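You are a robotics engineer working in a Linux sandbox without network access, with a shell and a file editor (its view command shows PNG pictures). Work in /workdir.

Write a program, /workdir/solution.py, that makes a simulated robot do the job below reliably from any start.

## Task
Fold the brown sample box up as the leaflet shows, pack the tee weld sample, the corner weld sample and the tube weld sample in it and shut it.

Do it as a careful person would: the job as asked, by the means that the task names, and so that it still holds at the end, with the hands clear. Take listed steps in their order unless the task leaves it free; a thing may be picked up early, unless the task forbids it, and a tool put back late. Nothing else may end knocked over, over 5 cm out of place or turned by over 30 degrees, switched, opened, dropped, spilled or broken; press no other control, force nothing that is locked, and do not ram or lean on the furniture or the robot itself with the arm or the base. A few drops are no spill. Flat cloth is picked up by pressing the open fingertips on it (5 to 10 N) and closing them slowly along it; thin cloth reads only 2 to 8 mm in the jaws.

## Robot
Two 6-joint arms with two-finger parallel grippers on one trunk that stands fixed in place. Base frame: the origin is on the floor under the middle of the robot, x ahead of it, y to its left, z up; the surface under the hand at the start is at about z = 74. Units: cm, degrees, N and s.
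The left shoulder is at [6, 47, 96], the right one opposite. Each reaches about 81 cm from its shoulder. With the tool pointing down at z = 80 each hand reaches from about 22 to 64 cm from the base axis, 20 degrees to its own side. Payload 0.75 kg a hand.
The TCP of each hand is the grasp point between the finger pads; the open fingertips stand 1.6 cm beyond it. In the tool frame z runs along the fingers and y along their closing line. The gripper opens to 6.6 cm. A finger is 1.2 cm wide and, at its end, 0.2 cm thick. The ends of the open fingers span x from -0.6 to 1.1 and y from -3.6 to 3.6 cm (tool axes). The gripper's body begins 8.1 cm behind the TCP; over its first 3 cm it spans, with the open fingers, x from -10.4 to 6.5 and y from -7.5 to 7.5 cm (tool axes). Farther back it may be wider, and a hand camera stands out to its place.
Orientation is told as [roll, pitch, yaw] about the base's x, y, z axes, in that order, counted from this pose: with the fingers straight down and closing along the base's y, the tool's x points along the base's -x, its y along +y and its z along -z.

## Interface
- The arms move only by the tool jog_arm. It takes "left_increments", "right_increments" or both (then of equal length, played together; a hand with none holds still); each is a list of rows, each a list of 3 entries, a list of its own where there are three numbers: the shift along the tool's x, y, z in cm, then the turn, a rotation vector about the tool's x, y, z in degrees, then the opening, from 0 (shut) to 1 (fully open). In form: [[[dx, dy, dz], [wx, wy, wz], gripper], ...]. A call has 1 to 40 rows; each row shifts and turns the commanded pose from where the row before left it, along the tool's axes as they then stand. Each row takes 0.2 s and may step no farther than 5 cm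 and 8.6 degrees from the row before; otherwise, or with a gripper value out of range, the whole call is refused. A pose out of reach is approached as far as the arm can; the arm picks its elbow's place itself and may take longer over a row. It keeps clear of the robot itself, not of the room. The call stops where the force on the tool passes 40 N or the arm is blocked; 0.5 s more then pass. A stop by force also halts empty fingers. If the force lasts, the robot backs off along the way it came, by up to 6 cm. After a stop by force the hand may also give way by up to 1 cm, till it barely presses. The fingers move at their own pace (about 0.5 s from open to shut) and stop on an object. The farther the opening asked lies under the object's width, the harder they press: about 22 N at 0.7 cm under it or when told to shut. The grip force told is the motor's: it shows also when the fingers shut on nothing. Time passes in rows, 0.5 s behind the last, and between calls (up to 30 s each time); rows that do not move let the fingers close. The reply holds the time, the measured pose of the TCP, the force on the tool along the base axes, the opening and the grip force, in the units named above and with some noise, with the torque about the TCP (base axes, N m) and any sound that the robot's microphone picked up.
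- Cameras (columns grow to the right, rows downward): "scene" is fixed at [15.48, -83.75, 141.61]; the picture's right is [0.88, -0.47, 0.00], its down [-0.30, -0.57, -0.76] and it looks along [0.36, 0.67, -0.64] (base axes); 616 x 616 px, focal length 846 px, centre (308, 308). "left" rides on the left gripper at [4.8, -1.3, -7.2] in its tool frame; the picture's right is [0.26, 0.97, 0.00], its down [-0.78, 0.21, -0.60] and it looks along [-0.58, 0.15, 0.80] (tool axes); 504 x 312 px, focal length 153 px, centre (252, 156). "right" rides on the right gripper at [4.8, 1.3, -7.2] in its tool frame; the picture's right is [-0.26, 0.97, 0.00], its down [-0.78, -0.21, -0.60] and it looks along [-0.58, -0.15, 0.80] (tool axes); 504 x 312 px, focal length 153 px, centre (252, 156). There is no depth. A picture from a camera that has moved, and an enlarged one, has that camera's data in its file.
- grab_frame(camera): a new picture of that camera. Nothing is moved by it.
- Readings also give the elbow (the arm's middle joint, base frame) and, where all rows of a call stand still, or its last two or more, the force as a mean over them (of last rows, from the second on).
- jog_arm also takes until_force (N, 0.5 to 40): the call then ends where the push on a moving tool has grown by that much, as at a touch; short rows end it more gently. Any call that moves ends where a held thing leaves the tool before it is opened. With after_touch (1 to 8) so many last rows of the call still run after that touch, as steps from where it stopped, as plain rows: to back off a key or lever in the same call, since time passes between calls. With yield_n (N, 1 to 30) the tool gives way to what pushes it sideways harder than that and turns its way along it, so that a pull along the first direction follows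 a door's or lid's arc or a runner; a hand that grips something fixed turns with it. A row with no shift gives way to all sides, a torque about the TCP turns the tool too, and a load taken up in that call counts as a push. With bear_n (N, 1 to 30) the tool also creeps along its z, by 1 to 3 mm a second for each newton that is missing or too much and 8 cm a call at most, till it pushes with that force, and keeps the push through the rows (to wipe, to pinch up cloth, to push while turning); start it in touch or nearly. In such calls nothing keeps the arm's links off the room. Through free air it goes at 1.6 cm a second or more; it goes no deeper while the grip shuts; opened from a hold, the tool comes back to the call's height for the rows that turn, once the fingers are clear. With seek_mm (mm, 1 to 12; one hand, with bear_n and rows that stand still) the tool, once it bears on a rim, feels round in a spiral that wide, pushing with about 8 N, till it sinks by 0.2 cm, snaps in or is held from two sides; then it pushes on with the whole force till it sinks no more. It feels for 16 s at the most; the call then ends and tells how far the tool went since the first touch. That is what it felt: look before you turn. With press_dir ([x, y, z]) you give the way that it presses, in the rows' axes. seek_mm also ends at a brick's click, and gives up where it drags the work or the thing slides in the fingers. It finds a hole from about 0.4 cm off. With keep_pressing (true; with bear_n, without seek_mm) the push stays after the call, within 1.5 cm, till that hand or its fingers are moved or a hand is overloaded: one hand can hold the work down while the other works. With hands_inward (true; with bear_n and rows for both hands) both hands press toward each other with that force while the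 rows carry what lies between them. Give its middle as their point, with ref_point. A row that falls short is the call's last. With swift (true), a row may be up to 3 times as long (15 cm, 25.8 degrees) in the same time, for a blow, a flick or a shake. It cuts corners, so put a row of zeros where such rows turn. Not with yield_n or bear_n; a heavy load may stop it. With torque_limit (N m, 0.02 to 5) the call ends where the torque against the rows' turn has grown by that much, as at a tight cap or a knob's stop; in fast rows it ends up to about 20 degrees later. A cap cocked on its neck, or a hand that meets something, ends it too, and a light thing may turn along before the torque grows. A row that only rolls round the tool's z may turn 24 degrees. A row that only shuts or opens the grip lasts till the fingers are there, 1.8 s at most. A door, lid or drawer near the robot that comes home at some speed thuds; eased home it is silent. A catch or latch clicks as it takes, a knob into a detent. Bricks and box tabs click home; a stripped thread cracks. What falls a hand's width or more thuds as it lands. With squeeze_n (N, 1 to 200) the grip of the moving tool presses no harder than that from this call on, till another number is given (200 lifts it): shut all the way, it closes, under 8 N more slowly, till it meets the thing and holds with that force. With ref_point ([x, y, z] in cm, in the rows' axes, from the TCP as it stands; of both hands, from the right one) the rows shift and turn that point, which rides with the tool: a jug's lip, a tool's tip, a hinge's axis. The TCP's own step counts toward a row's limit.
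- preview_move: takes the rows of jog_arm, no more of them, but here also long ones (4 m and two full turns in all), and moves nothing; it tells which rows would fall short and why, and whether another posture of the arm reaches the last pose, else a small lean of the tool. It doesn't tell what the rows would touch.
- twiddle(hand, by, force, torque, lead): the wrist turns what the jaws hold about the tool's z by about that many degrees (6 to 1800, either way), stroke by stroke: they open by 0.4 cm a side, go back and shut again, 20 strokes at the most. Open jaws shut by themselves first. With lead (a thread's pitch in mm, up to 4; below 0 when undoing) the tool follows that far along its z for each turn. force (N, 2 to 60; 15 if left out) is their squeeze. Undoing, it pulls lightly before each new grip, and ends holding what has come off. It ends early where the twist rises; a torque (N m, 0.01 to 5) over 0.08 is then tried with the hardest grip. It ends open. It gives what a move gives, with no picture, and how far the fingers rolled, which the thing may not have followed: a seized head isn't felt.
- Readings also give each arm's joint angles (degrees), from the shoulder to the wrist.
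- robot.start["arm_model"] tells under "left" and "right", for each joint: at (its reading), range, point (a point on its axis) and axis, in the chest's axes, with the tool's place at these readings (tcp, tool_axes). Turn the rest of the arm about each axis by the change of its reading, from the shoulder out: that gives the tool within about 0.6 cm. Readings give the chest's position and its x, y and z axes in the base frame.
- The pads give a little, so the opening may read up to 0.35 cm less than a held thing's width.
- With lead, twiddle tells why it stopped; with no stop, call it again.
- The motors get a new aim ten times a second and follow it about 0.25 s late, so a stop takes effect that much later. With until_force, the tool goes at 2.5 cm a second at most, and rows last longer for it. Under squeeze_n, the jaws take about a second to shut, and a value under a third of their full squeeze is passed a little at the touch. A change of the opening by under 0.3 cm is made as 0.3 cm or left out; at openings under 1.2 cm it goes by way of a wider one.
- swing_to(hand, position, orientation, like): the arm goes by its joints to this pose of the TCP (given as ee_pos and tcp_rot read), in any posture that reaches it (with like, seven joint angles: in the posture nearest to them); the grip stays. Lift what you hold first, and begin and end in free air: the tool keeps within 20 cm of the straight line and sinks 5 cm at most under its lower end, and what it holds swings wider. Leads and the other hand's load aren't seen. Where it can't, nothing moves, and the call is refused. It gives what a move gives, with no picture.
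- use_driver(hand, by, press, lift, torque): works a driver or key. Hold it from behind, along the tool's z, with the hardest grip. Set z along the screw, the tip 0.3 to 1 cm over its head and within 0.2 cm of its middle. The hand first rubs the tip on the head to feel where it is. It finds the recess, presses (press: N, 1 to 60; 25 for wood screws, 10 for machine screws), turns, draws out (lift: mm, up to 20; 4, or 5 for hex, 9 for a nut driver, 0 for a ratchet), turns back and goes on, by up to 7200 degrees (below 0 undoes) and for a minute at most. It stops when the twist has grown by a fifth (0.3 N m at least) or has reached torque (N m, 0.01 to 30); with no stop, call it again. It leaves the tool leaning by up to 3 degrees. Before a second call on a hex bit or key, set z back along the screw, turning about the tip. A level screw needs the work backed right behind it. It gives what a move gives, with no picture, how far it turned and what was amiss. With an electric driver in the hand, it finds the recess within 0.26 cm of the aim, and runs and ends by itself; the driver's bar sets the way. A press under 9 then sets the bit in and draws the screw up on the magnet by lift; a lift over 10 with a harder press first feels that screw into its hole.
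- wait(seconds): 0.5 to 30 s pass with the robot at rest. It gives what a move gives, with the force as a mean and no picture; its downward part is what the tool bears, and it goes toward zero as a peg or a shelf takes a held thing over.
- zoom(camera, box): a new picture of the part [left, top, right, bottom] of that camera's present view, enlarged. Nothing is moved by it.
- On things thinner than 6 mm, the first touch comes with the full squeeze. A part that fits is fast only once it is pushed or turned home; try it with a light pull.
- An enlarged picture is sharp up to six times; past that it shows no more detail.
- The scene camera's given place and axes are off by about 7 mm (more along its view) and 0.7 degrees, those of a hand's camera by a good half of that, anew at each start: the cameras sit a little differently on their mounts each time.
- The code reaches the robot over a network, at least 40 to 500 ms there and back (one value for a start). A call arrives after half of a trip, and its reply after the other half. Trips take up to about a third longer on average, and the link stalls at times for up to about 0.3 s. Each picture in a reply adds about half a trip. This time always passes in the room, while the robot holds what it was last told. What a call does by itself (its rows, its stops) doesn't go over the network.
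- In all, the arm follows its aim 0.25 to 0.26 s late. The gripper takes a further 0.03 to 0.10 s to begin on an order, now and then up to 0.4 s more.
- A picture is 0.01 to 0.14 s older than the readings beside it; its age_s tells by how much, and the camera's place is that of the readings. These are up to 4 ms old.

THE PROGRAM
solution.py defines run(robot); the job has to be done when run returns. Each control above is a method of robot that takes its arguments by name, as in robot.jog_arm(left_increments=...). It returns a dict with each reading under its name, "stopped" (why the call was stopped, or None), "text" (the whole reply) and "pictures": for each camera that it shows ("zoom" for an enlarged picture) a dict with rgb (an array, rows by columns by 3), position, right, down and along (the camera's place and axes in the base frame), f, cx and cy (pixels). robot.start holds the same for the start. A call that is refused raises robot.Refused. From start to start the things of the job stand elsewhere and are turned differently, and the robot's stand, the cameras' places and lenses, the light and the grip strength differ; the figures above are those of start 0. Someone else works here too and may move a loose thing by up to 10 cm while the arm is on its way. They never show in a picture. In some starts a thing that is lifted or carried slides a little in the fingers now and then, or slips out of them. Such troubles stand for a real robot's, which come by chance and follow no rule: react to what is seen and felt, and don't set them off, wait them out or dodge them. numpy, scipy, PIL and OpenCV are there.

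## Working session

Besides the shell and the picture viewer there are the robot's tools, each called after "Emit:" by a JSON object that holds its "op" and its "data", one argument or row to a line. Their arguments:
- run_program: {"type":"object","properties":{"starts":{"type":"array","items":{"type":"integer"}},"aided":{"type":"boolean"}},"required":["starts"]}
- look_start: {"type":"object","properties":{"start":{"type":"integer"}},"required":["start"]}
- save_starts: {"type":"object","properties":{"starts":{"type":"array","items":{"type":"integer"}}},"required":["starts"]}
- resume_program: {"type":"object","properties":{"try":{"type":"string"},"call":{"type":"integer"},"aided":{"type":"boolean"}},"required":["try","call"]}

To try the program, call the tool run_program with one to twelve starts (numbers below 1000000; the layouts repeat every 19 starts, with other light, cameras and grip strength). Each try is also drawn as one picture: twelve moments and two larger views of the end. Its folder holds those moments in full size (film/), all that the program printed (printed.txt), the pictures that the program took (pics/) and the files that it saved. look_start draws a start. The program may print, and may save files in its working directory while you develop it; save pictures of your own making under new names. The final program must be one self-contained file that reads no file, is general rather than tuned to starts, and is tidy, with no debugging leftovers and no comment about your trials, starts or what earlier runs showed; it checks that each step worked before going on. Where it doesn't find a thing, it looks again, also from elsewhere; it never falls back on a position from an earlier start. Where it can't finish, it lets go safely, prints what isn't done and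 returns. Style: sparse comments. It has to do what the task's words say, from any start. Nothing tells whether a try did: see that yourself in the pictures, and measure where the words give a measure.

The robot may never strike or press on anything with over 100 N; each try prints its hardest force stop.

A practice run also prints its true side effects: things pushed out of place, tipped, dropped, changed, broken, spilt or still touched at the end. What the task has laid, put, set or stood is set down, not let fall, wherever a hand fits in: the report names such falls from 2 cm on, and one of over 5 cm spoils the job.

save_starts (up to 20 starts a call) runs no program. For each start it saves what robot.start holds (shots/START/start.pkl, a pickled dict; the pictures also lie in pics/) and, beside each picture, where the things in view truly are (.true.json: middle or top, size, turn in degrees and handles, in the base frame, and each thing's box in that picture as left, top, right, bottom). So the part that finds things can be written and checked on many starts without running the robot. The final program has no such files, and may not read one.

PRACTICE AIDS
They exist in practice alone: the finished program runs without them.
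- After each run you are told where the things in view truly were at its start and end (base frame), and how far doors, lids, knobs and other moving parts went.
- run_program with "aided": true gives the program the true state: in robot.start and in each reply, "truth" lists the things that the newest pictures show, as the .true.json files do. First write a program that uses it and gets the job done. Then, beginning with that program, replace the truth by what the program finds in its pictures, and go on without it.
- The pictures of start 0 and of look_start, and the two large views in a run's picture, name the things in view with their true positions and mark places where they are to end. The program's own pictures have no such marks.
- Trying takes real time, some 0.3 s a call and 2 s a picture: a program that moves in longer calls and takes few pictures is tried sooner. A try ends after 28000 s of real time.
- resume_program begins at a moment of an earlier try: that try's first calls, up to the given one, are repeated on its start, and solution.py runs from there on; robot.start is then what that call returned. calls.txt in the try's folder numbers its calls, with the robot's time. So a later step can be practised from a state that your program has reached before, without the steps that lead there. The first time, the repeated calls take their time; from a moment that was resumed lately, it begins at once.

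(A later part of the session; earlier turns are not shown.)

```bash
cd /workdir && cat src/f_fold.py
```

```text
# ---------------------------------------------------------------- folding

NO_PUSH = (0, 0, 0)


def bearing(deg):
    return vec(cos(deg), sin(deg), 0)


def ear(s, t):
    return 'front ear' if t < 0 else 'back ear', s


def lowest(R):
    """How far a corner of the shut fingertips hangs below their middle."""
    return 0.5 * abs(R[2, 0]) + 0.2 * abs(R[2, 1])


def resistance(length, angle, radius):
    """The force, at this radius, that bends a fresh crease of this length to the angle."""
    return 0.0165 * length * min(angle, 9 + 0.4 * angle) / radius


class Plane:
    """The upright plane across a crease: u runs outward from the crease, z up."""

    def __init__(self, origin, outward, flip, tilt):
        self.origin, self.outward, self.out, self.flip, self.tilt = vec(*origin, 0), outward, bearing(outward), flip, tilt
        self.floor = 0.11 + 0.5 * abs(sin(tilt))

    def vector(self, u, z):
        return self.out * u + UP * z

    def finger(self, u, z, lean, gap, push=(0, 0), outer=True):
        """The waypoint that puts the outer (or inner) fingertip at (u, z), the jaws closing in this plane."""
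        R = tool(self.outward + 90 * self.flip, lean, self.outward) @ ry(self.tilt * self.flip)
        p = self.origin + self.vector(u, z) + self.vector(-cos(lean), sin(lean)) * gap / 2 * (1 if outer else -1)
        return p, R, gap / SPAN, self.vector(*push)

    def outer(self, box, arm):
        """Where the outer fingertip is, as (u, z)."""
        p, R = arm.pose()
        tips = box.local([p + R[:, 1] * arm.gap / 2, p - R[:, 1] * arm.gap / 2]) - self.origin
        return vec(*max((tip @ self.out, tip[2]) for tip in tips))

    def on_arc(self, radius, angle, lean, gap, inward, onward, shift=0., above=0.):
        c, s = cos(angle), sin(angle)
        return self.finger(shift + radius * c + above * s, self.floor + radius * s - above * c, lean, gap,
                           (-inward * c - onward * s, -inward * s + onward * c))


class Hold:
    """The waypoints by which a hand comes to hold the card: its shut fingertips press on it, or its jaws take a wall."""

    def __init__(self, p, R, force=18., wall=False):
        grip, none, self.wall = 0.45 * wall, np.zeros(3), wall
        self.way = [(p + UP * (5 + wall), R, grip, none), (p + UP, R, grip, none), (p, R, grip, none), (p, R, 0., -force * UP)]

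    def like(self, other):
        return all(np.allclose(a, b) for a, b in zip(self.way[-1], other.way[-1]))


class Folder(Bench):
    def postures(self, hand, way):
        """Balls of an arm along a way in the box's axes, and the margin that the arm has there."""
        arm, balls, margin = self.rig[hand], [], 9
        for p, R, grip, *rest in way:
            q = arm.solve(self.box.world(p), self.box.axes @ R)
            if arm.ease(q) < 0:
                return None, -9
            balls.append(arm.bodies(q, grip, self.box.axes @ rest[0] if rest else None))
            margin = min(margin, arm.ease(q) / 4, self.room(balls[-1]))
        return np.concatenate(balls, 1), margin

    def tip_holds(self, spots, away):
        """Ways for the shut fingers to press the card on the table, with how much each is liked."""
        for spot, lean, towards, facing in product(spots, (12, 26, 40), range(-90, 91, 30), range(0, 360, 45)):
            R = tool(away + towards + facing, lean, away + towards)
            p = vec(*spot, 2 * HALF_CARD + lowest(R))
            yield Hold(p, R), 0.3 * cos(facing) - 0.005 * lean

    def wall_holds(self):
        """Ways for the jaws to take the front wall or a side of the tray."""
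        for flip in (0, 180):
            for x, lean in ((0, 0), (5, 0), (5, 20), (5, 40), (0, 30)):
                for s in (1, -1):
                    yield Hold(vec(s * x, -5.3, 1.7), tool(flip, s * lean, 0), 0, True), 0
            for s, (y, lean) in product((1, -1), ((-2.5, 0), (-2, 20), (-0.5, 40))):
                yield Hold(vec(s * SIDE_X, y, 1.7), tool(90 + flip, lean, -90), 0, True), 0

    def share(self, ways, holds, folded=()):
        """Chooses the working hand, the best of its ways, and how the other hand is to hold the card down."""
        best, holds, card = (0,), list(holds), np.r_[self.card_balls(), self.card_balls(folded)]
        card, high = (np.r_[card[card[:, 2] > TABLE + z], [(0, 0, 0, 0)]] for z in (1, 6))
        for hand in HANDS:
            tried = [(i, *self.postures(hand, way[::max(1, len(way) // 6)] + way[-1:])) for i, (way, _) in enumerate(ways)]
            tried = sorted((t for t in tried if t[2] > 0), key=lambda t: ways[t[0]][1] - min(t[2], 3))[:12]
            for hold, bonus in holds if tried else ():
                balls, room = self.postures(OTHER[hand], hold.way[2:])
                if room > 0:
                    room = min(room, apart(balls[0][balls[0, :, 2] > TABLE + 6.5 * hold.wall], card) + 1.5,
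                               apart(balls[0], high) + 0.7)
                if self.holding and self.holding[0] != hand and self.holding[1].like(hold):
                    hold, bonus = self.holding[1], 1.
                for key, swept, margin in tried if room > 0 else ():
                    least = min(margin, room, apart(swept, balls).min(), 3)
                    if least > 0:
                        best = max(best, (least + bonus - ways[key][1] + 0.1 * min(margin, 6) + 9, hand, key, hold, least), key=lambda b: b[0])
        if len(best) == 1:
            raise Trouble('the hands cannot both get at the box')
        p, R = best[3].way[2][:2]
        note('share', best[1], best[2], 'margin', best[4], 'hold', p, -R[:, 2], R[:, 0])
        self.margin = best[4]
        return best[1:4]

    def let_go(self):
        if self.holding:
            hand, hold = self.holding
            shift = self.tip(hand) - hold.way[-1][0]
            self.anchor = None
            self.go(**{hand: [(p + shift * [1, 1, 0], *rest) for p, *rest in hold.way[-2::-1]]})
            self.holding = None

    def set_up(self, hand, start, hold, loose=()):
        """Brings the worker to its start and the other hand down on the card, after a fresh look."""
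        other = OTHER[hand]
        if self.holding and self.holding[1] is hold:
            try:
                self.hover(**{hand: start})
                return self.relook([hand], loose)
            except Trouble:
                pass
        self.let_go()
        self.hover(**{hand: start, other: hold.way[0][:3]})
        self.relook(HANDS, loose)
        self.go(**{other: hold.way[1]}, free=True)
        self.anchor = (other, self.rig[other].pose()[0])
        self.go(**{other: hold.way[2:]}, step=0.5, rest=3 * hold.wall)
        self.holding = (other, hold)

    def pick_edge(self, hand, plane, reach, angle, force=5.):
        """Lifts a flat panel by friction on its cut edge, so that it stays off the table when let go. Gives the table's height."""
        arm, start = self.rig[hand], reach + 0.4
        self.go(**{hand: plane.finger(start, 1.3, 8, SPAN)}, free=True)
        for depth in (0.5, 0.9):
            self.go(**{hand: plane.finger(start, plane.floor - depth, 8, SPAN)}, step=0.5)
            table = plane.outer(self.box, arm)[1]
            if table > plane.floor - depth + 0.25:
                break
        self.go(**{hand: plane.finger(start - 0.6, table - 0.65, 8, SPAN - 1.2, (-force, 0))}, rest=2)
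        note('table', table, depth, 'edge', plane.outer(self.box, arm))
        self.go(**{hand: plane.finger(start - 0.65, table + 0.6, 8, SPAN - 1.2, (-force, 0))}, step=0.11, gently=True)
        note('off', plane.outer(self.box, arm))
        way = []
        for a in np.linspace(20, angle, 3):
            stroke, carry = 0.6 + min(reach * (1 - cos(a)) + a / 150, 1.2), max(reach * (1 - cos(a)) + a / 150 - 1.2, 0)
            way.append(plane.finger(start - stroke - carry, table + reach * sin(a), 8, SPAN - 2 * stroke, (-force * cos(a), 0)))
        self.go(**{hand: way}, step=0.6)
        note('lifted', plane.outer(self.box, arm), reach * sin(angle), angs(tparse(self.robot.grab_frame(camera=hand))))
        self.go(**{hand: [plane.finger(reach * cos(0.7 * angle) + 0.3, reach * sin(0.8 * angle), 8, SPAN), plane.finger(reach + 0.6, 1.5, 8, SPAN)]}, step=0.8)
        return table

    def side_way(self, plane):
        reach = SIDE_END - SIDE_X
        way = [plane.finger(reach + 0.5, plane.floor, 8, SPAN)]
        for a, below, force in ((7, 0.5, 2), (14, 0.7, 3), (22, 0.85, 3), (32, 1, 3), (45, 1.2, 2.8), (60, 1.2, 2.2), (75, 1.1, 2)):
            way.append(plane.finger(reach * cos(a) + 0.15 * sin(a) - 0.14 * below, plane.floor + reach * sin(a) - below, 8, SPAN, (-force, 0)))
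        return way + [plane.on_arc(2.9, a, 8, SPAN, 0, force, 0, -0.15) for a, force in ((90, 2), (105, 2), (120, 2), (135, 2.5), (150, 4))]

    def side(self, s, peak=150):
        """Folds a side well past upright and holds it there a while, so that it springs back to upright."""
        name, reach = ('side', s), SIDE_END - SIDE_X
        planes = [Plane((s * SIDE_X, 0), 90 - 90 * s, flip, tilt) for flip in (1, -1) for tilt in (0, 10, -10, 20, -20)]
        hand, i, hold = self.share([(self.side_way(p), abs(p.tilt) / 25) for p in planes], self.tip_holds([(-3 * s, 0), (-6 * s, 0)], 90 + 90 * s))
        plane = planes[i]
        self.set_up(hand, plane.finger(reach + 0.5, 5, 8, SPAN)[:3], hold)
        table = self.pick_edge(hand, plane, reach, 42)
        way = self.side_way(plane)
        self.go(**{hand: way[0]}, step=0.6)
        self.go(**{hand: way[1:]}, step=0.5)
        for force in (6, 8, 10, 12, 14, 14, 14):
            u, z = plane.outer(self.box, self.rig[hand])
            angle = np.degrees(np.arctan2(z - table - HALF_CARD, u))
            note('  angle', angle, angs(tparse(self.robot.grab_frame(camera=hand))))
            if angle > 155 and force == 6:
                raise Trouble('the side did not come up')
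            if angle > peak - 2:
                break
            self.go(**{hand: plane.on_arc(2.9, peak, 8, SPAN, 0, force, 0, -0.15)}, rest=3)
        self.go(**{hand: plane.on_arc(2.9, peak, 8, SPAN, 0, 3, 0, -0.15)})
        self.rig.take(self.robot.wait(seconds=15))
        snap(self, (s * 9, 0, 2), 8, 'peak'); where(self)
        self.go(**{hand: [plane.on_arc(3, a, 8, SPAN, 0, 0, 0, -0.15) for a in (130, 110, 90)] + [plane.finger(2, z, 8, SPAN) for z in (3.5, 7)]})
        self.box = self.box.bent({name: 88, ('front ear', s): -20, ('back ear', s): -20})
        self.relook(HANDS, {name: 10, ('front ear', s): 15, ('back ear', s): 15})
        snap(self, (s * 9, 0, 2), 8, 'rest')

    def ear_way(self, s, t, flip, tilt):
        """The jaws take the corner between side and ear, turn with it and squeeze it flat."""
        way, radius = [], 2.7
        for a in (self.box.angles[ear(s, t)] - 30, -20, 0, 25, 50, 75, 100, 120, 140, 158, 172):
            along, face = vec(-s * sin(a), t * cos(a), 0), vec(s * cos(a), t * sin(a), 0)
            lead = np.interp(a, (0, 90, 172), (0.6, 0.5, 0.15))
            on_ear = radius * along + lead * face
            on_side = vec(s * np.interp(a, (0, 60, 120, 172), (1.8, 1.3, 0.5, 0.15)), -t * radius, 0)
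            across = on_ear - on_side
            towards = np.degrees(np.arctan2(-across[0] * s * t, across[1] * s * t))
            R = tool(towards + 90 - 90 * flip, tilt, towards)
            push = -face * resistance(3.4, max(a, 0), radius) * (a < 110)
            way.append((vec(s * SIDE_X, t * EAR_Y, 2.1) + (on_ear + on_side) / 2, R, min(1, np.linalg.norm(across) / SPAN), push))
        return way

    def ear(self, s, t):
        kinds = list(product((1, -1), (15, 8, 0)))
        ways = [(self.ear_way(s, t, *k), (15 - k[1]) / 20) for k in kinds]
        hand, i, hold = self.share(ways, self.tip_holds([(-6 * s, 0), (-6 * s, -9), (-6 * s, 12)], 90 + 90 * s))
        way = ways[i][0]
        note(kinds[i])
        self.set_up(hand, (way[0][0] + UP * 4, *way[0][1:3]), hold)
        self.go(**{hand: way[0]}, free=True)
        self.go(**{hand: way[1:7]}, step=0.6)
        snap(self, (s * 9, t * 5, 2), 7, 'arc'); where(self, hand)
        self.go(**{hand: way[7:]}, step=0.6, rest=2)
        snap(self, (s * 9, t * 5, 2), 7, 'flat'); where(self, hand)
        back = [(p, R, grip, NO_PUSH) for p, R, grip, _ in way[-3:-8:-1]]
        self.go(**{hand: back + [(back[-1][0] + UP * 4,)]}, step=1.2)
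        self.box = self.box.bent({ear(s, t): 88})
        self.relook(HANDS, {ear(s, t): 12, ('side', s): 8})
        snap(self, (s * 9, t * 5, 2), 7, 'rest')

    def right_sides(self):
        """Pushes both sides upright once more, as the other folds let them sag."""
        best = (0,)
        for s in (1, -1):
            options = {}
            for hand, t in zip(HANDS, (s, -s)):
                options[hand] = []
                for facing, lean, towards in product(range(0, 360, 45), (15, 30), (-45, 0, 45)):
                    R = tool(facing, lean, 90 - 90 * t + towards)
                    way = [(vec(t * (SIDE_X + u), 0, z), R, 0, (-t * force, 0, 0)) for u, z, force in ((3, 6, 0), (3, 3, 0), (0, 3, 1), (2.5, 3, 0), (2.5, 7, 0))]
                    balls, margin = self.postures(hand, way[1:3])
                    if margin > 0:
                        turned = np.abs(self.rig[hand].solve(self.box.world(way[0][0]), self.box.axes @ R) - self.rig[hand].q).max()
                        options[hand].append((min(margin, 3) - turned / 200 - abs(sin(facing)) * -0.3 - (lean == 15) * 0.3, way, balls))
            for left, right in product(*[sorted(options[h], key=lambda o: -o[0])[:8] for h in HANDS]):
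                best = max(best, (9 + left[0] + right[0] + min(apart(left[2], right[2]).min() - 4, 0) * 5, left[1], right[1]), key=lambda b: b[0])
        if len(best) == 1:
            raise Trouble('the hands cannot get at both sides')
        ways = dict(zip(HANDS, best[1:]))
        self.let_go()
        self.hover(**{h: way[0][:3] for h, way in ways.items()})
        self.go(**{h: way[1] for h, way in ways.items()}, free=True)
        self.go(**{h: way[2] for h, way in ways.items()}, step=0.6)
        snap(self, (0, 0, 2), 14, 'up'); where(self)
        self.go(**{h: way[3:] for h, way in ways.items()})
        self.box = self.box.bent({('side', s): 87 for s in (1, -1)})
        self.relook(HANDS, {('side', s): 8 for s in (1, -1)})

    def raise_way(self, plane):
        reach, length = INNER_END - WALL_Y, 2 * SIDE_X
        way = [plane.finger(reach + 0.5, plane.floor, 8, SPAN)]
        for a, below, force in ((5, 0.7, 1.5), (12, 1, 2), (22, 1.2, 2), (32, 1.4, 2), (45, 1.6, 2), (60, 1.8, 1.8), (75, 2, 1.8), (90, 2.2, 2)):
            way.append(plane.finger(reach * cos(a) + 0.15 * sin(a) - 0.14 * below, plane.floor + reach * sin(a) - below, 8, SPAN, (-force, 0)))
        return way + [plane.finger(-1, 5.9, 8, SPAN, (-2.5, 0))]

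    def raise_front(self):
        planes = [Plane((x, -WALL_Y), -90, flip, tilt) for x in (-2, 2) for flip in (1, -1) for tilt in (0, 10, -10, 20, -20)]
        hand, i, hold = self.share([(self.raise_way(p), abs(p.tilt) / 25) for p in planes], self.tip_holds([(-2, 4), (2, 4), (-5, 3), (5, 3)], 90))
        plane, reach = planes[i], INNER_END - WALL_Y
        self.set_up(hand, plane.finger(reach + 0.5, 5, 8, SPAN)[:3], hold)
        self.pick_edge(hand, plane, reach, 48, 4)
        way = self.raise_way(plane)
        self.go(**{hand: way[0]}, step=0.8)
        snap(self, (0, -8, 2), 11, 'low'); where(self)
        self.go(**{hand: way[1:6]}, step=0.6)
        snap(self, (0, -8, 2), 11, 'lift'); where(self)
        self.go(**{hand: way[6:]}, step=0.6)
        snap(self, (0, -8, 2), 11, 'peak'); where(self)
        self.go(**{hand: [plane.finger(3, 6, 8, SPAN), plane.finger(8, 6, 8, SPAN), plane.finger(8, 10, 8, SPAN)]})
        self.box = self.box.bent({'front': 42, 'top': 10, 'inner': 10})
        self.relook(HANDS, {'front': 15, 'top': 8, 'inner': 8})
        snap(self, (0, -8, 2), 11, 'rest')

    def roll_way(self, plane):
        """One finger leads the inner wall over; the other stands behind the front wall and keeps it just short of upright."""
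        f, t, i = (self.box.angles[k] for k in ('front', 'top', 'inner'))
        way = []
        for front, top, inner, at, lean, slack, push in (
                (f - 10, t, i, 2.7, 32, 1.5, (0, 0)), (70, max(t, 8), max(i, 4), 2.7, 32, 1.5, (-0.7, 0)),
                (90, max(t, 25), max(i, 10), 2.8, 30, 1.5, (-1.5, -0.5)), (91, max(t, 45), max(i, 10), 2.9, 30, 1.2, (-1.2, -1)),
                (89, 60, max(i, 10), 2.7, 28, 1.5, (-0.5, -2.5)), (85, 74, max(i, 10), 2.5, 25, 1.2, (0.5, -3.5)),
                (85, 88, max(i, 14), 2.3, 18, 1, (0.5, -4)), (86, 90, max(i, 30), 2.5, 10, 0.8, (0.5, -4)),
                (87, 90, 48, 2.9, 2, 0.7, (0.5, -4)), (88, 90, 55, 3.4, -4, 0.5, (0.5, -3))):
            a = front + top + inner
            u, z = (HEIGHT * bearing(front) + 0.68 * bearing(front + top) + at * bearing(a) + HALF_CARD * bearing(a - 90))[:2]
            gap = (HALF_CARD - u * sin(front) + z * cos(front)) / sin(front + lean) + slack + (4.2 - z) * max(cos(front + lean), 0)
            way.append(plane.finger(u, z + HALF_CARD, lean, np.clip(gap, 0, SPAN), push, outer=False))
        return way + [plane.finger(-2.85, 0.5 + plane.floor, -4, 3.6, (0, -3), outer=False), plane.finger(-0.85, 0.7 + plane.floor, -4, 0.9, (-1.5, 0), outer=False)]

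    def roll_front(self):
        planes = [Plane((x, -WALL_Y), -90, flip, tilt) for x in (-2, 2) for flip in (1, -1) for tilt in (0, 10, -10, 20, -20)]
        hand, i, hold = self.share([(self.roll_way(p), abs(p.tilt) / 25) for p in planes], self.tip_holds([(-2, 4), (2, 4), (-5, 3), (5, 3)], 90))
        way = self.roll_way(planes[i])
        self.set_up(hand, (way[0][0] + vec(0, -1.5, 5), *way[0][1:3]), hold)
        self.go(**{hand: [(way[0][0] + vec(0, -1.5, 0),), way[0]]}, free=True)
        for a, b in ((1, 6), (6, 10), (10, 11)):
            self.go(**{hand: way[a:b]}, step=0.5, spin=4)
            snap(self, (0, -6, 3), 11, b); where(self, hand)
        for _ in range(2):
            high = self.tip(hand)[2] - way[-2][0][2]
            if high > 0.25:
                self.go(**{hand: (self.box.local(self.rig[hand].goal[0]) - UP * min(high, 0.6),)}, step=0.3)
                snap(self, (0, -6, 3), 11, 'down'); where(self, hand)
        self.go(**{hand: [way[-1], (None, None, 0)]}, step=0.15, rest=1)
        snap(self, (0, -6, 3), 11, 'closed'); where(self)
        self.rig.heard = ''
        for force in (20, 28, 30, 30):
            self.go(**{hand: (None, None, None, (0, 0, -force))}, rest=5)
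            snap(self, (0, -6, 3), 11, force); where(self, hand)
            if 'click' in self.rig.heard:
                break
        p = self.tip(hand)
        self.go(**{hand: [(p, None, None, NO_PUSH), (None, None, 0.5), (p + UP * 5,), (None, None, 0)]})
        self.box = self.box.bent({k: 90 for k in ('front', 'top', 'inner', ('side', 1), ('side', -1), ('front ear', 1), ('front ear', -1))})
        self.relook(HANDS, {'front': 15})
        snap(self, (0, -6, 3), 11, 'rest'); save(self, 'clicked')
        self.go(**{hand: (vec(p[0], -5.45, HEIGHT + 0.5),)}, step=0.5)
        for force in (10, 20, 30):
            self.go(**{hand: (None, None, None, (0, 0, -force))}, rest=3)
            snap(self, (0, -6, 3), 11, force); where(self, hand)
        self.go(**{hand: [(None, None, None, NO_PUSH), (vec(p[0], -5.45, 8),)]})
        snap(self, (0, -6, 3), 11, 'seated')

    def slide(self, target, spots, press=6, rub=2.5):
        """Drags the blank to a place with fingertips pressed on it at spots {hand: (x, y)}."""
        start = self.box
        change = np.r_[target[:2] - start.place[:2], wrap(target[2] - start.place[2])]
        boxes = [Box(start.place + change * t) for t in np.linspace(0, 1, 9)]
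        ways = {}
        for h, spot in spots.items():
            arm = self.rig[h]
            R = tool(0, 20, 90 * arm.side + 20 * arm.side)
            points = [box.world((*spot, 2 * HALF_CARD + lowest(R))) for box in boxes]
            ways[h] = [(p, R, 0, rub * unit(b - a) - press * UP) for p, a, b in zip(points, points[:1] + points, points[1:2] + points[1:])]
        self.travel(**{h: (way[0][0] + UP * 5, *way[0][1:3]) for h, way in ways.items()})
        self.rig.move({h: [(way[0][0] + UP,)] for h, way in ways.items()}, free=True)
        self.rig.move({h: [way[0][:3], (None, None, None, -press * UP)] for h, way in ways.items()}, step=0.5)
        snap(self, tag='down'); where(self)
        self.rig.move(ways, step=0.8)
        snap(self, tag='slid'); where(self)
        for _ in range(3):
            misses = {h: (way[-1][0] - self.rig[h].pose()[0]) * [1, 1, 0] for h, way in ways.items()}
            note(misses)
            if max(map(np.linalg.norm, misses.values())) < 0.5:
                break
            self.rig.move({h: [(self.rig[h].goal[0] + miss,)] for h, miss in misses.items()}, step=0.8)
        self.rig.move({h: [(self.rig[h].pose()[0], None, None, -press * UP), (self.rig[h].pose()[0] + UP, None, None, np.zeros(3)),
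                           (self.rig[h].pose()[0] + UP * 6,)] for h in ways})
        self.box = Box(target, start.angles)
        self.relook(HANDS)
        snap(self, tag='up'); note(self.box.place)
```

```bash
cd /workdir && cat src/a_math.py src/b_arm.py src/c_box.py
```

```text
import re
from itertools import product

import numpy as np
import cv2
from scipy.ndimage import distance_transform_edt, map_coordinates
from scipy.optimize import least_squares
from scipy.spatial.transform import Rotation

HANDS = ('left', 'right')
UP = np.array([0., 0., 1.])


def vec(*a):
    return np.array(a, float)


def unit(v):
    v = np.asarray(v, float)
    return v / np.linalg.norm(v)


def sin(deg):
    return np.sin(np.radians(deg))


def cos(deg):
    return np.cos(np.radians(deg))


def turn(deg):
    return cv2.Rodrigues(np.radians(np.asarray(deg, float)))[0]


def turn_of(R):
    return np.degrees(Rotation.from_matrix(R).as_rotvec())


def wrap(deg):
    return (deg + 180) % 360 - 180


def rx(deg):
    c, s = cos(deg), sin(deg)
    return np.array([[1, 0, 0], [0, c, -s], [0, s, c]])


def ry(deg):
    c, s = cos(deg), sin(deg)
    return np.array([[c, 0, s], [0, 1, 0], [-s, 0, c]])


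def rz(deg):
    c, s = cos(deg), sin(deg)
    return np.array([[c, -s, 0], [s, c, 0], [0, 0, 1]])


def axes(z, y):
    z = unit(z)
    y = unit(y - z * np.dot(y, z))
    return np.stack([np.cross(y, z), y, z], 1)


class Trouble(Exception):
    pass


# ---------------------------------------------------------------- arms

DOWN = np.diag([-1., 1., -1.])
UPPER, UPPER_BEND, FORE, WRIST = 30.59, 11.23, 30.0, 19.98
TIP = vec(0.45, 0, 1.61)
SPAN = 6.6
FRICTION = vec(0.28, 0.7, 0.55, 0.1, 0.13, 0.24)
STIFFNESS = vec(43, 265, 227, 10, 37, 10.4)
LIMITS = np.array([[-170, 170], [-100, 68], [5, 174], [-170, 170], [5, 123], [-171, 171]])
HAND_BALLS = np.array([(-0.45, 0, -11.7, 3.8), (-0.45, 4.8, -11.7, 3.3), (-0.45, -4.8, -11.7, 3.3), (4.5, 0, -9.4, 2.0),
                       (-8.7, 0, -13.2, 3.2), (-4.5, 0, -15, 2.5), (-0.45, 0, -17, 3.6), (-0.45, 0, -21.6, 3.6)])
FINGER_BALLS = np.array([(0, 0, -1.2, 0.8), (0, 0.2, -3.2, 1.5), (-0.2, 0.6, -6.2, 2.5)])


class Arm:
    """Kinematics and state of one arm. Poses are those of the middle of the fingertips."""

    def __init__(self, name, reading):
        self.name = name
        self.side = 1 if name == 'left' else -1
        self.shoulder = np.add(reading['chest position'], reading['arm_model'][name]['point'][1])
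        self.offset, self.mount = np.zeros(6), np.zeros(6)
        self.heading, self.drift = np.zeros(6), np.zeros(6)
        self.read(reading)
        picture, (p, R) = reading['pictures'][name], self.told
        self.camera = ((picture['position'] - p) @ R - TIP, R.T @ np.stack([picture[k] for k in ('right', 'down', 'along')], 1))
        self.cmd = self.told
        self.grip = min(1., self.gap / SPAN)
        self.goal = self.pose()
        self.push = np.zeros(3)
        self.bend = np.zeros(6)

    def read(self, r):
        a, s = r[self.name + '_joint angles'], -self.side
        rough = vec(s * a[0], a[1], a[3], s * a[4], a[5], s * a[6])
        R = Rotation.from_euler('xyz', r[self.name + '_tcp_rot'], degrees=True).as_matrix() @ DOWN
        self.told = (vec(*r[self.name + '_ee_pos']), R)
        fine = self.ik(self.told[0] + R @ TIP, R, rough)
        self.q = fine if fine is not None and np.abs(fine - rough).max() < 0.4 else rough
        self.gap = r[self.name + '_finger_gap']
        self.force = vec(*r[self.name + '_wrist_force'])

    def chain(self, q):
        A = rz(q[0])
        elbow = self.shoulder + A @ ry(q[1] + UPPER_BEND)[:, 2] * UPPER
        F = A @ ry(q[1] + q[2] - 90)
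        return elbow, elbow + F[:, 0] * FORE, F @ rx(q[3]) @ ry(q[4]) @ rx(q[5]) @ ry(90)

    def fk(self, q):
        _, wrist, R = self.chain(q)
        return wrist + R @ (TIP + [0, 0, WRIST]), R

    def ik(self, p, R, near):
        d = p - R @ (TIP + [0, 0, WRIST]) - self.shoulder
        r, far = np.hypot(d[0], d[1]), np.linalg.norm(d)
        if not 8 < far < UPPER + FORE - 0.1:
            return None
        waist = np.degrees(np.arctan2(d[1], d[0]))
        upper = np.degrees(np.arctan2(r, d[2]) - np.arccos((UPPER**2 + far**2 - FORE**2) / (2 * UPPER * far)))
        bend = 180 - np.degrees(np.arccos((UPPER**2 + FORE**2 - far**2) / (2 * UPPER * FORE)))
        M = (rz(waist) @ ry(upper + bend - 90)).T @ R @ ry(-90)
        options = []
        for s in (1, -1):
            w = np.degrees([np.arctan2(s * M[1, 0], -s * M[2, 0]), s * np.arccos(np.clip(M[0, 0], -1, 1)),
                            np.arctan2(s * M[0, 1], s * M[0, 2])])
            options.append(np.r_[waist, upper - UPPER_BEND, bend + UPPER_BEND, near[3:] + wrap(w - near[3:])])
        return min(options, key=lambda q: np.abs(q - near).sum())

    def solve(self, p, R):
        """The joint angles for a pose with the wrist bent the usual way, or None."""
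        q = self.ik(p, R, vec(0, 0, 0, 0, 400, 0))
        if q is not None:
            q = wrap(q)
            if q[4] < 0:
                q[3:] = wrap(q[3] + 180), -q[4], wrap(q[5] + 180)
        return q

    def ease(self, q):
        """How many degrees a posture stays away from the joints' ends and from a stretched arm or wrist."""
        return -99 if q is None else min((q - LIMITS[:, 0]).min(), (LIMITS[:, 1] - q).min(), q[2] - 25, q[4] - 12)

    def balls(self, q, grip):
        elbow, wrist, R = self.chain(q)
        half = FINGER_BALLS + [0, grip * SPAN / 2, 0, 0]
        hand = np.r_[half, half * [1, -1, 1, 1], HAND_BALLS]
        hand[:, :3] = wrist + (hand[:, :3] + TIP + [0, 0, WRIST]) @ R.T
        return np.r_[hand, [(*(wrist + (elbow - wrist) * t), 4.5) for t in (0.25, 0.5, 0.75, 1)]]

    def bodies(self, q, grip, push=None):
        """The arm's balls where it truly is, and where its command puts it for the robot's own guard."""
        bend = self.give(q, push) if push is not None and np.linalg.norm(push) > 4 else 0
        return np.array([self.balls(q, grip), self.balls(q - self.offset + bend + [0, -1, -0.5, 0, 0, 0], grip)])

    def pose(self):
        return self.fk(self.q + self.offset)

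    def give(self, q, push):
        """How far the joints yield when the fingertips push with this force."""
        tips = np.array([self.fk(nudged)[0] for nudged in q + 0.01 * np.eye(7, 6)])
        J = (tips[:6] - tips[6]) / np.radians(0.01) / 100
        return np.degrees(J @ push / STIFFNESS)

    def spring(self, push):
        """How far this push would move the fingertips if nothing stood against it."""
        q = self.q + self.offset
        return (self.fk(q + 0.1 * self.give(q, push))[0] - self.fk(q)[0]) * 10

    def trail(self, q):
        """How far the command has to lead the joints, for their weight and for their friction on the present heading."""
        elbow, wrist, R = self.chain(q)
        load = (1.5 * (elbow - self.shoulder) + wrist - elbow + 5 * R[:, 2]) @ rz(q[0])[:, 0] / 40 - 1.37
        sag = vec(0, -1.15 - 0.7 * load, -0.45, np.cross(R[:, 2], UP) @ (wrist - elbow) / 21, 0, 0)
        return sag + self.drift + (FRICTION + vec(0, 0.5 * load, 0, 0, 0, 0)) * self.heading

    def orders(self, path, gently=False):
        """The poses to command for a path, with the joints' sag, friction and give made up for."""
        q, out = self.q, []
        for p, R, grip, push in path:
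            want = self.ik(p, R, q + self.offset)
            if want is None:
                raise Trouble('the %s hand cannot reach %s' % (self.name, np.round(p)))
            bend = self.give(want, push) if push.any() else np.zeros(6)
            want = want - self.offset
            drive = want - q + (bend - self.bend) * (np.abs(want - q) < 0.03) * ((FRICTION < 0.3) | (np.linalg.norm(push) > 8))
            swing = 0.25 if gently else 2
            self.heading = np.clip(self.heading + np.clip(drive / 0.06, -swing, swing), -1, 1)
            q, self.bend, self.push, self.goal, self.grip = want, bend, push, (p, R), grip
            P, Q = self.fk(q + bend + self.trail(q))
            out.append((P - Q @ TIP, Q, grip))
        return out

    def rows(self, orders):
        out = []
        for P, Q, grip in orders:
            p, R = self.cmd
            out.append([(R.T @ (P - p)).tolist(), turn_of(R.T @ Q).tolist(), float(grip)])
            self.cmd = (P, Q)
        return out

    def resume(self):
        self.cmd, self.goal, self.heading = self.told, self.pose(), np.zeros(6)
        self.push, self.bend = np.zeros(3), np.zeros(6)

    def lag(self):
        q = self.ik(self.cmd[0] + self.cmd[1] @ TIP, self.cmd[1], self.q)
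        return np.zeros(6) if q is None else q - self.q

    def learn_sag(self, before):
        moved = (np.abs(self.q - before) > 1.0) & (np.abs(self.heading) > 0.99)
        self.drift = self.drift + 0.4 * moved * np.clip(self.lag() - self.trail(self.q), -1, 1)


class Rig:
    def __init__(self, robot):
        self.robot = robot
        self.arms = {h: Arm(h, robot.start) for h in HANDS}
        self.reply, self.heard = robot.start, ''

    def __getitem__(self, hand):
        return self.arms[hand]

    def take(self, reply):
        self.reply = reply
        self.heard += ' '.join(re.findall(r'heard:(.*)', reply['text']))
        for arm in self.arms.values():
            arm.read(reply)

    def move(self, ways, step=1.5, spin=6., free=False, rest=0, **options):
        """Moves the hands together through their waypoints (p, R, opening, push); None keeps a value."""
        last = {h: (*self[h].goal, self[h].grip, self[h].push) for h in ways}
        paths = {h: [] for h in ways}
        for k in range(max(map(len, ways.values()))):
            ends, n = {}, 1
            for h, way in ways.items():
                point = tuple(way[k]) if k < len(way) else ()
                ends[h] = [old if new is None else new for old, new in zip(last[h], (point + (None,) * 4))]
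                n = max(n, int(np.ceil(max(np.linalg.norm(ends[h][0] - last[h][0]) / step,
                                           np.linalg.norm(turn_of(last[h][1].T @ ends[h][1])) / spin,
                                           np.linalg.norm(ends[h][3] - last[h][3]) / 3))))
            for h, (P, Q, G, F) in ends.items():
                p, R, g, f = last[h]
                w = turn_of(R.T @ Q)
                paths[h] += [(p + (P - p) * t, R @ turn(w * t), g + (G - g) * t, f + (F - f) * t)
                             for t in np.arange(1, n + 1) / n]
                last[h] = (P, Q, G, F)
        return self.play({h: path + path[-1:] * rest for h, path in paths.items()}, free, **options)

    def play(self, paths, free=False, gently=False, **options):
        before = {h: self[h].q for h in paths}
        orders = {h: self[h].orders(path, gently) for h, path in paths.items()}
        while any(orders.values()):
            standing = {h: (*self[h].cmd, self[h].grip) for h in HANDS}
            self.take(self.robot.jog_arm(**{h + '_increments': self[h].rows(todo[:40]) for h, todo in orders.items()}, **options))
            stop = self.reply['stopped']
            if stop and 'left the tool' in stop:
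                note('  go on:', stop[:60])
                orders = self.catch_up(orders, standing, int(re.search(r'row (\d+)', stop).group(1)) - 1)
            elif stop or 'out of reach' in self.reply['text']:
                note('stopped:', stop)
                for arm in self.arms.values():
                    arm.resume()
                raise Trouble('a hand was stopped')
            else:
                orders = {h: todo[40:] for h, todo in orders.items()}
        for h in paths if free else ():
            self[h].learn_sag(before[h])

    def catch_up(self, orders, standing, done):
        """The orders left after a stop, which has set both commands to the measured poses."""
        count = len(next(iter(orders.values()))) - done
        rest = {h: orders[h][done:] if h in orders else [standing[h]] * count for h in HANDS}
        for h, todo in rest.items():
            (p, R), (P, Q, grip) = self[h].told, todo[0]
            self[h].cmd = (p, R)
            todo[:0] = [(p + (P - p) * t, R @ turn(turn_of(R.T @ Q) * t), grip) for t in (0.25, 0.5, 0.75)]
        return rest

    def swing(self, hand, p, R):
        arm = self[hand]
        q = arm.ik(p, R, arm.q + arm.offset)
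        if q is None:
            raise Trouble('the %s hand cannot reach %s' % (hand, np.round(p)))
        P, Q = arm.fk(q - arm.offset)
        P, s = P - Q @ TIP, -arm.side
        rpy = Rotation.from_matrix(Q @ DOWN.T).as_euler('xyz', degrees=True)
        self.take(self.robot.swing_to(hand=hand, position=P.tolist(), orientation=rpy.tolist(),
                                      like=[s * q[0], q[1], 0., q[2], s * q[3], q[4], s * q[5]]))
        arm.resume()
        if not self.reply['stopped']:
            arm.cmd, arm.goal = (P, Q), (p, R)

    def settle(self, hands, within=0.12):
        for _ in range(3):
            off = [h for h in hands if np.linalg.norm(self[h].pose()[0] - self[h].goal[0]) > within]
            if not off:
                break
            for h in off:
                arm = self[h]
                miss = arm.ik(*arm.goal, arm.q + arm.offset) - arm.offset - arm.q
                arm.drift = arm.drift + 0.5 * np.clip(miss, -0.6, 0.6) * (miss * arm.heading > 0)
            self.move({h: [()] for h in off})


# ---------------------------------------------------------------- the box

TABLE = 74.0
HALF_CARD = 0.15
SIDE_X, SIDE_END, EAR_Y, WALL_Y, HEIGHT = 9.15, 13.05, 5.32, 5.65, 3.91
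TOP_Y, INNER_Y, INNER_END = 9.56, 10.24, 13.81
WING_X, WING_END, FLAP_Y, FLAP_END = 8.77, 11.83, 19.87, 22.9


def mirrored(half):
    return half + [(-x, y) for x, y in half[::-1]]


def blank_panels():
    """Per panel: parent, direction away from its crease, the crease's distance, outline on the flat blank."""
    panels = {
        'base': (None, (0, -1), -WALL_Y, mirrored([(SIDE_X, -WALL_Y), (SIDE_X, WALL_Y)])),
        'front': ('base', (0, -1), WALL_Y, mirrored([(9.27, -TOP_Y), (9.27, -6.18), (SIDE_X, -WALL_Y)])),
        'top': ('front', (0, -1), TOP_Y, mirrored([(8.85, -INNER_Y), (8.85, -TOP_Y)])),
        'inner': ('top', (0, -1), INNER_Y, mirrored([(8.56, -INNER_END), (8.85, -INNER_Y)])),
        'back': (None, (0, 1), WALL_Y, mirrored([(SIDE_X, WALL_Y), (SIDE_X, TOP_Y)])),
        'lid': ('back', (0, 1), TOP_Y, mirrored([(WING_X, TOP_Y), (WING_X, FLAP_Y)])),
        'flap': ('lid', (0, 1), FLAP_Y, mirrored([(8.2, FLAP_Y), (7.08, FLAP_END)]))}
    for s in (1, -1):
        for name, parent, away, crease, outline in (
                ('side', 'base', (s, 0), SIDE_X, [(SIDE_X, -5.33), (SIDE_END, -5.33), (SIDE_END, 5.33), (SIDE_X, 5.33)]),
                ('front ear', ('side', s), (0, -1), EAR_Y,
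                 [(9.47, -10.27), (11.82, -10.27), (12.85, -8.28), (12.85, -EAR_Y), (9.47, -EAR_Y)]),
                ('back ear', ('side', s), (0, 1), EAR_Y, [(9.48, EAR_Y), (12.85, EAR_Y), (12.85, 7.95), (11.87, 9.9), (9.48, 9.9)]),
                ('tab', 'inner', None, 0, [(3.46, -14.11), (6.57, -14.11), (6.75, -INNER_END), (3.29, -INNER_END)]),
                ('wing', 'lid', (s, 0), WING_X, [(WING_X, 10.15), (9.35, 10.3), (9.97, 10.71), (10.61, 11.42), (11.23, 12.32),
                                                 (WING_END, 13.56), (WING_END, 17.94), (WING_X, 19.13)])):
            panels[name, s] = (parent, away, crease, [(s * x, y) for x, y in outline][::s])
    return panels


class Panel:
    def __init__(self, parent, away, crease, outline):
        self.parent, self.away = parent, away and vec(*away, 0)
        self.pivot = away and self.away * crease + UP * HALF_CARD
        self.corners = np.c_[outline, np.full(len(outline), HALF_CARD)]
        sides = np.roll(self.corners, -1, 0) - self.corners
        self.normals = np.array([unit(np.cross(d, UP)) for d in sides])
        counts = (np.linalg.norm(sides, axis=1) / 0.4).astype(int)
        self.rim = np.array([a + d * (i + 0.5) / n for a, d, n in zip(self.corners, sides, counts) for i in range(n)])
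        self.rim_normals = np.repeat(self.normals, counts, 0)
        middle = self.corners.mean(0)
        self.spots = np.r_[self.rim[::4], (self.rim[::10] + middle) / 2, [middle]]

    def holds(self, points):
        return (points @ self.normals.T < (self.corners * self.normals).sum(1)).all(-1)


PANELS = {name: Panel(*data) for name, data in blank_panels().items()}
CREASES = [name for name, panel in PANELS.items() if panel.away is not None]


class Box:
    """Place (x, y, yaw) and crease angles. Its own axes: X along the long side, Y towards the lid.
    The angles of the base and the back wall both count from the table, about the crease between them."""

    def __init__(self, place, angles=()):
        self.place = np.array(place, float)
        self.angles = {**dict.fromkeys(CREASES, 0.), **dict(angles)}
        self.origin, self.axes = vec(*self.place[:2], TABLE), rz(self.place[2])

    def bent(self, angles):
        return Box(self.place, {**self.angles, **angles})

    def world(self, p):
        return self.origin + np.asarray(p, float) @ self.axes.T

    def local(self, p):
        return (np.asarray(p, float) - self.origin) @ self.axes

    def frames(self):
        frames = {None: (self.axes, self.origin)}
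        for name, panel in PANELS.items():
            R, t = frames[panel.parent]
            if self.angles.get(name):
                Q = turn(np.cross(panel.away, UP) * self.angles[name])
                R, t = R @ Q, t + R @ (panel.pivot - Q @ panel.pivot)
            frames[name] = (R, t)
        del frames[None]
        return frames


def card_depth(frames, eye, rays):
    """How far along each ray the nearest panel lies."""
    depth = np.full(len(rays), np.inf)
    for name, (R, t) in frames.items():
        o, d = (eye - t) @ R, rays @ R
        far = (HALF_CARD - o[2]) / np.where(np.abs(d[:, 2]) < 1e-6, 1e-6, d[:, 2])
        depth = np.where((far > 0) & (far < depth) & PANELS[name].holds(o + d * far[:, None]), far, depth)
    return depth
```

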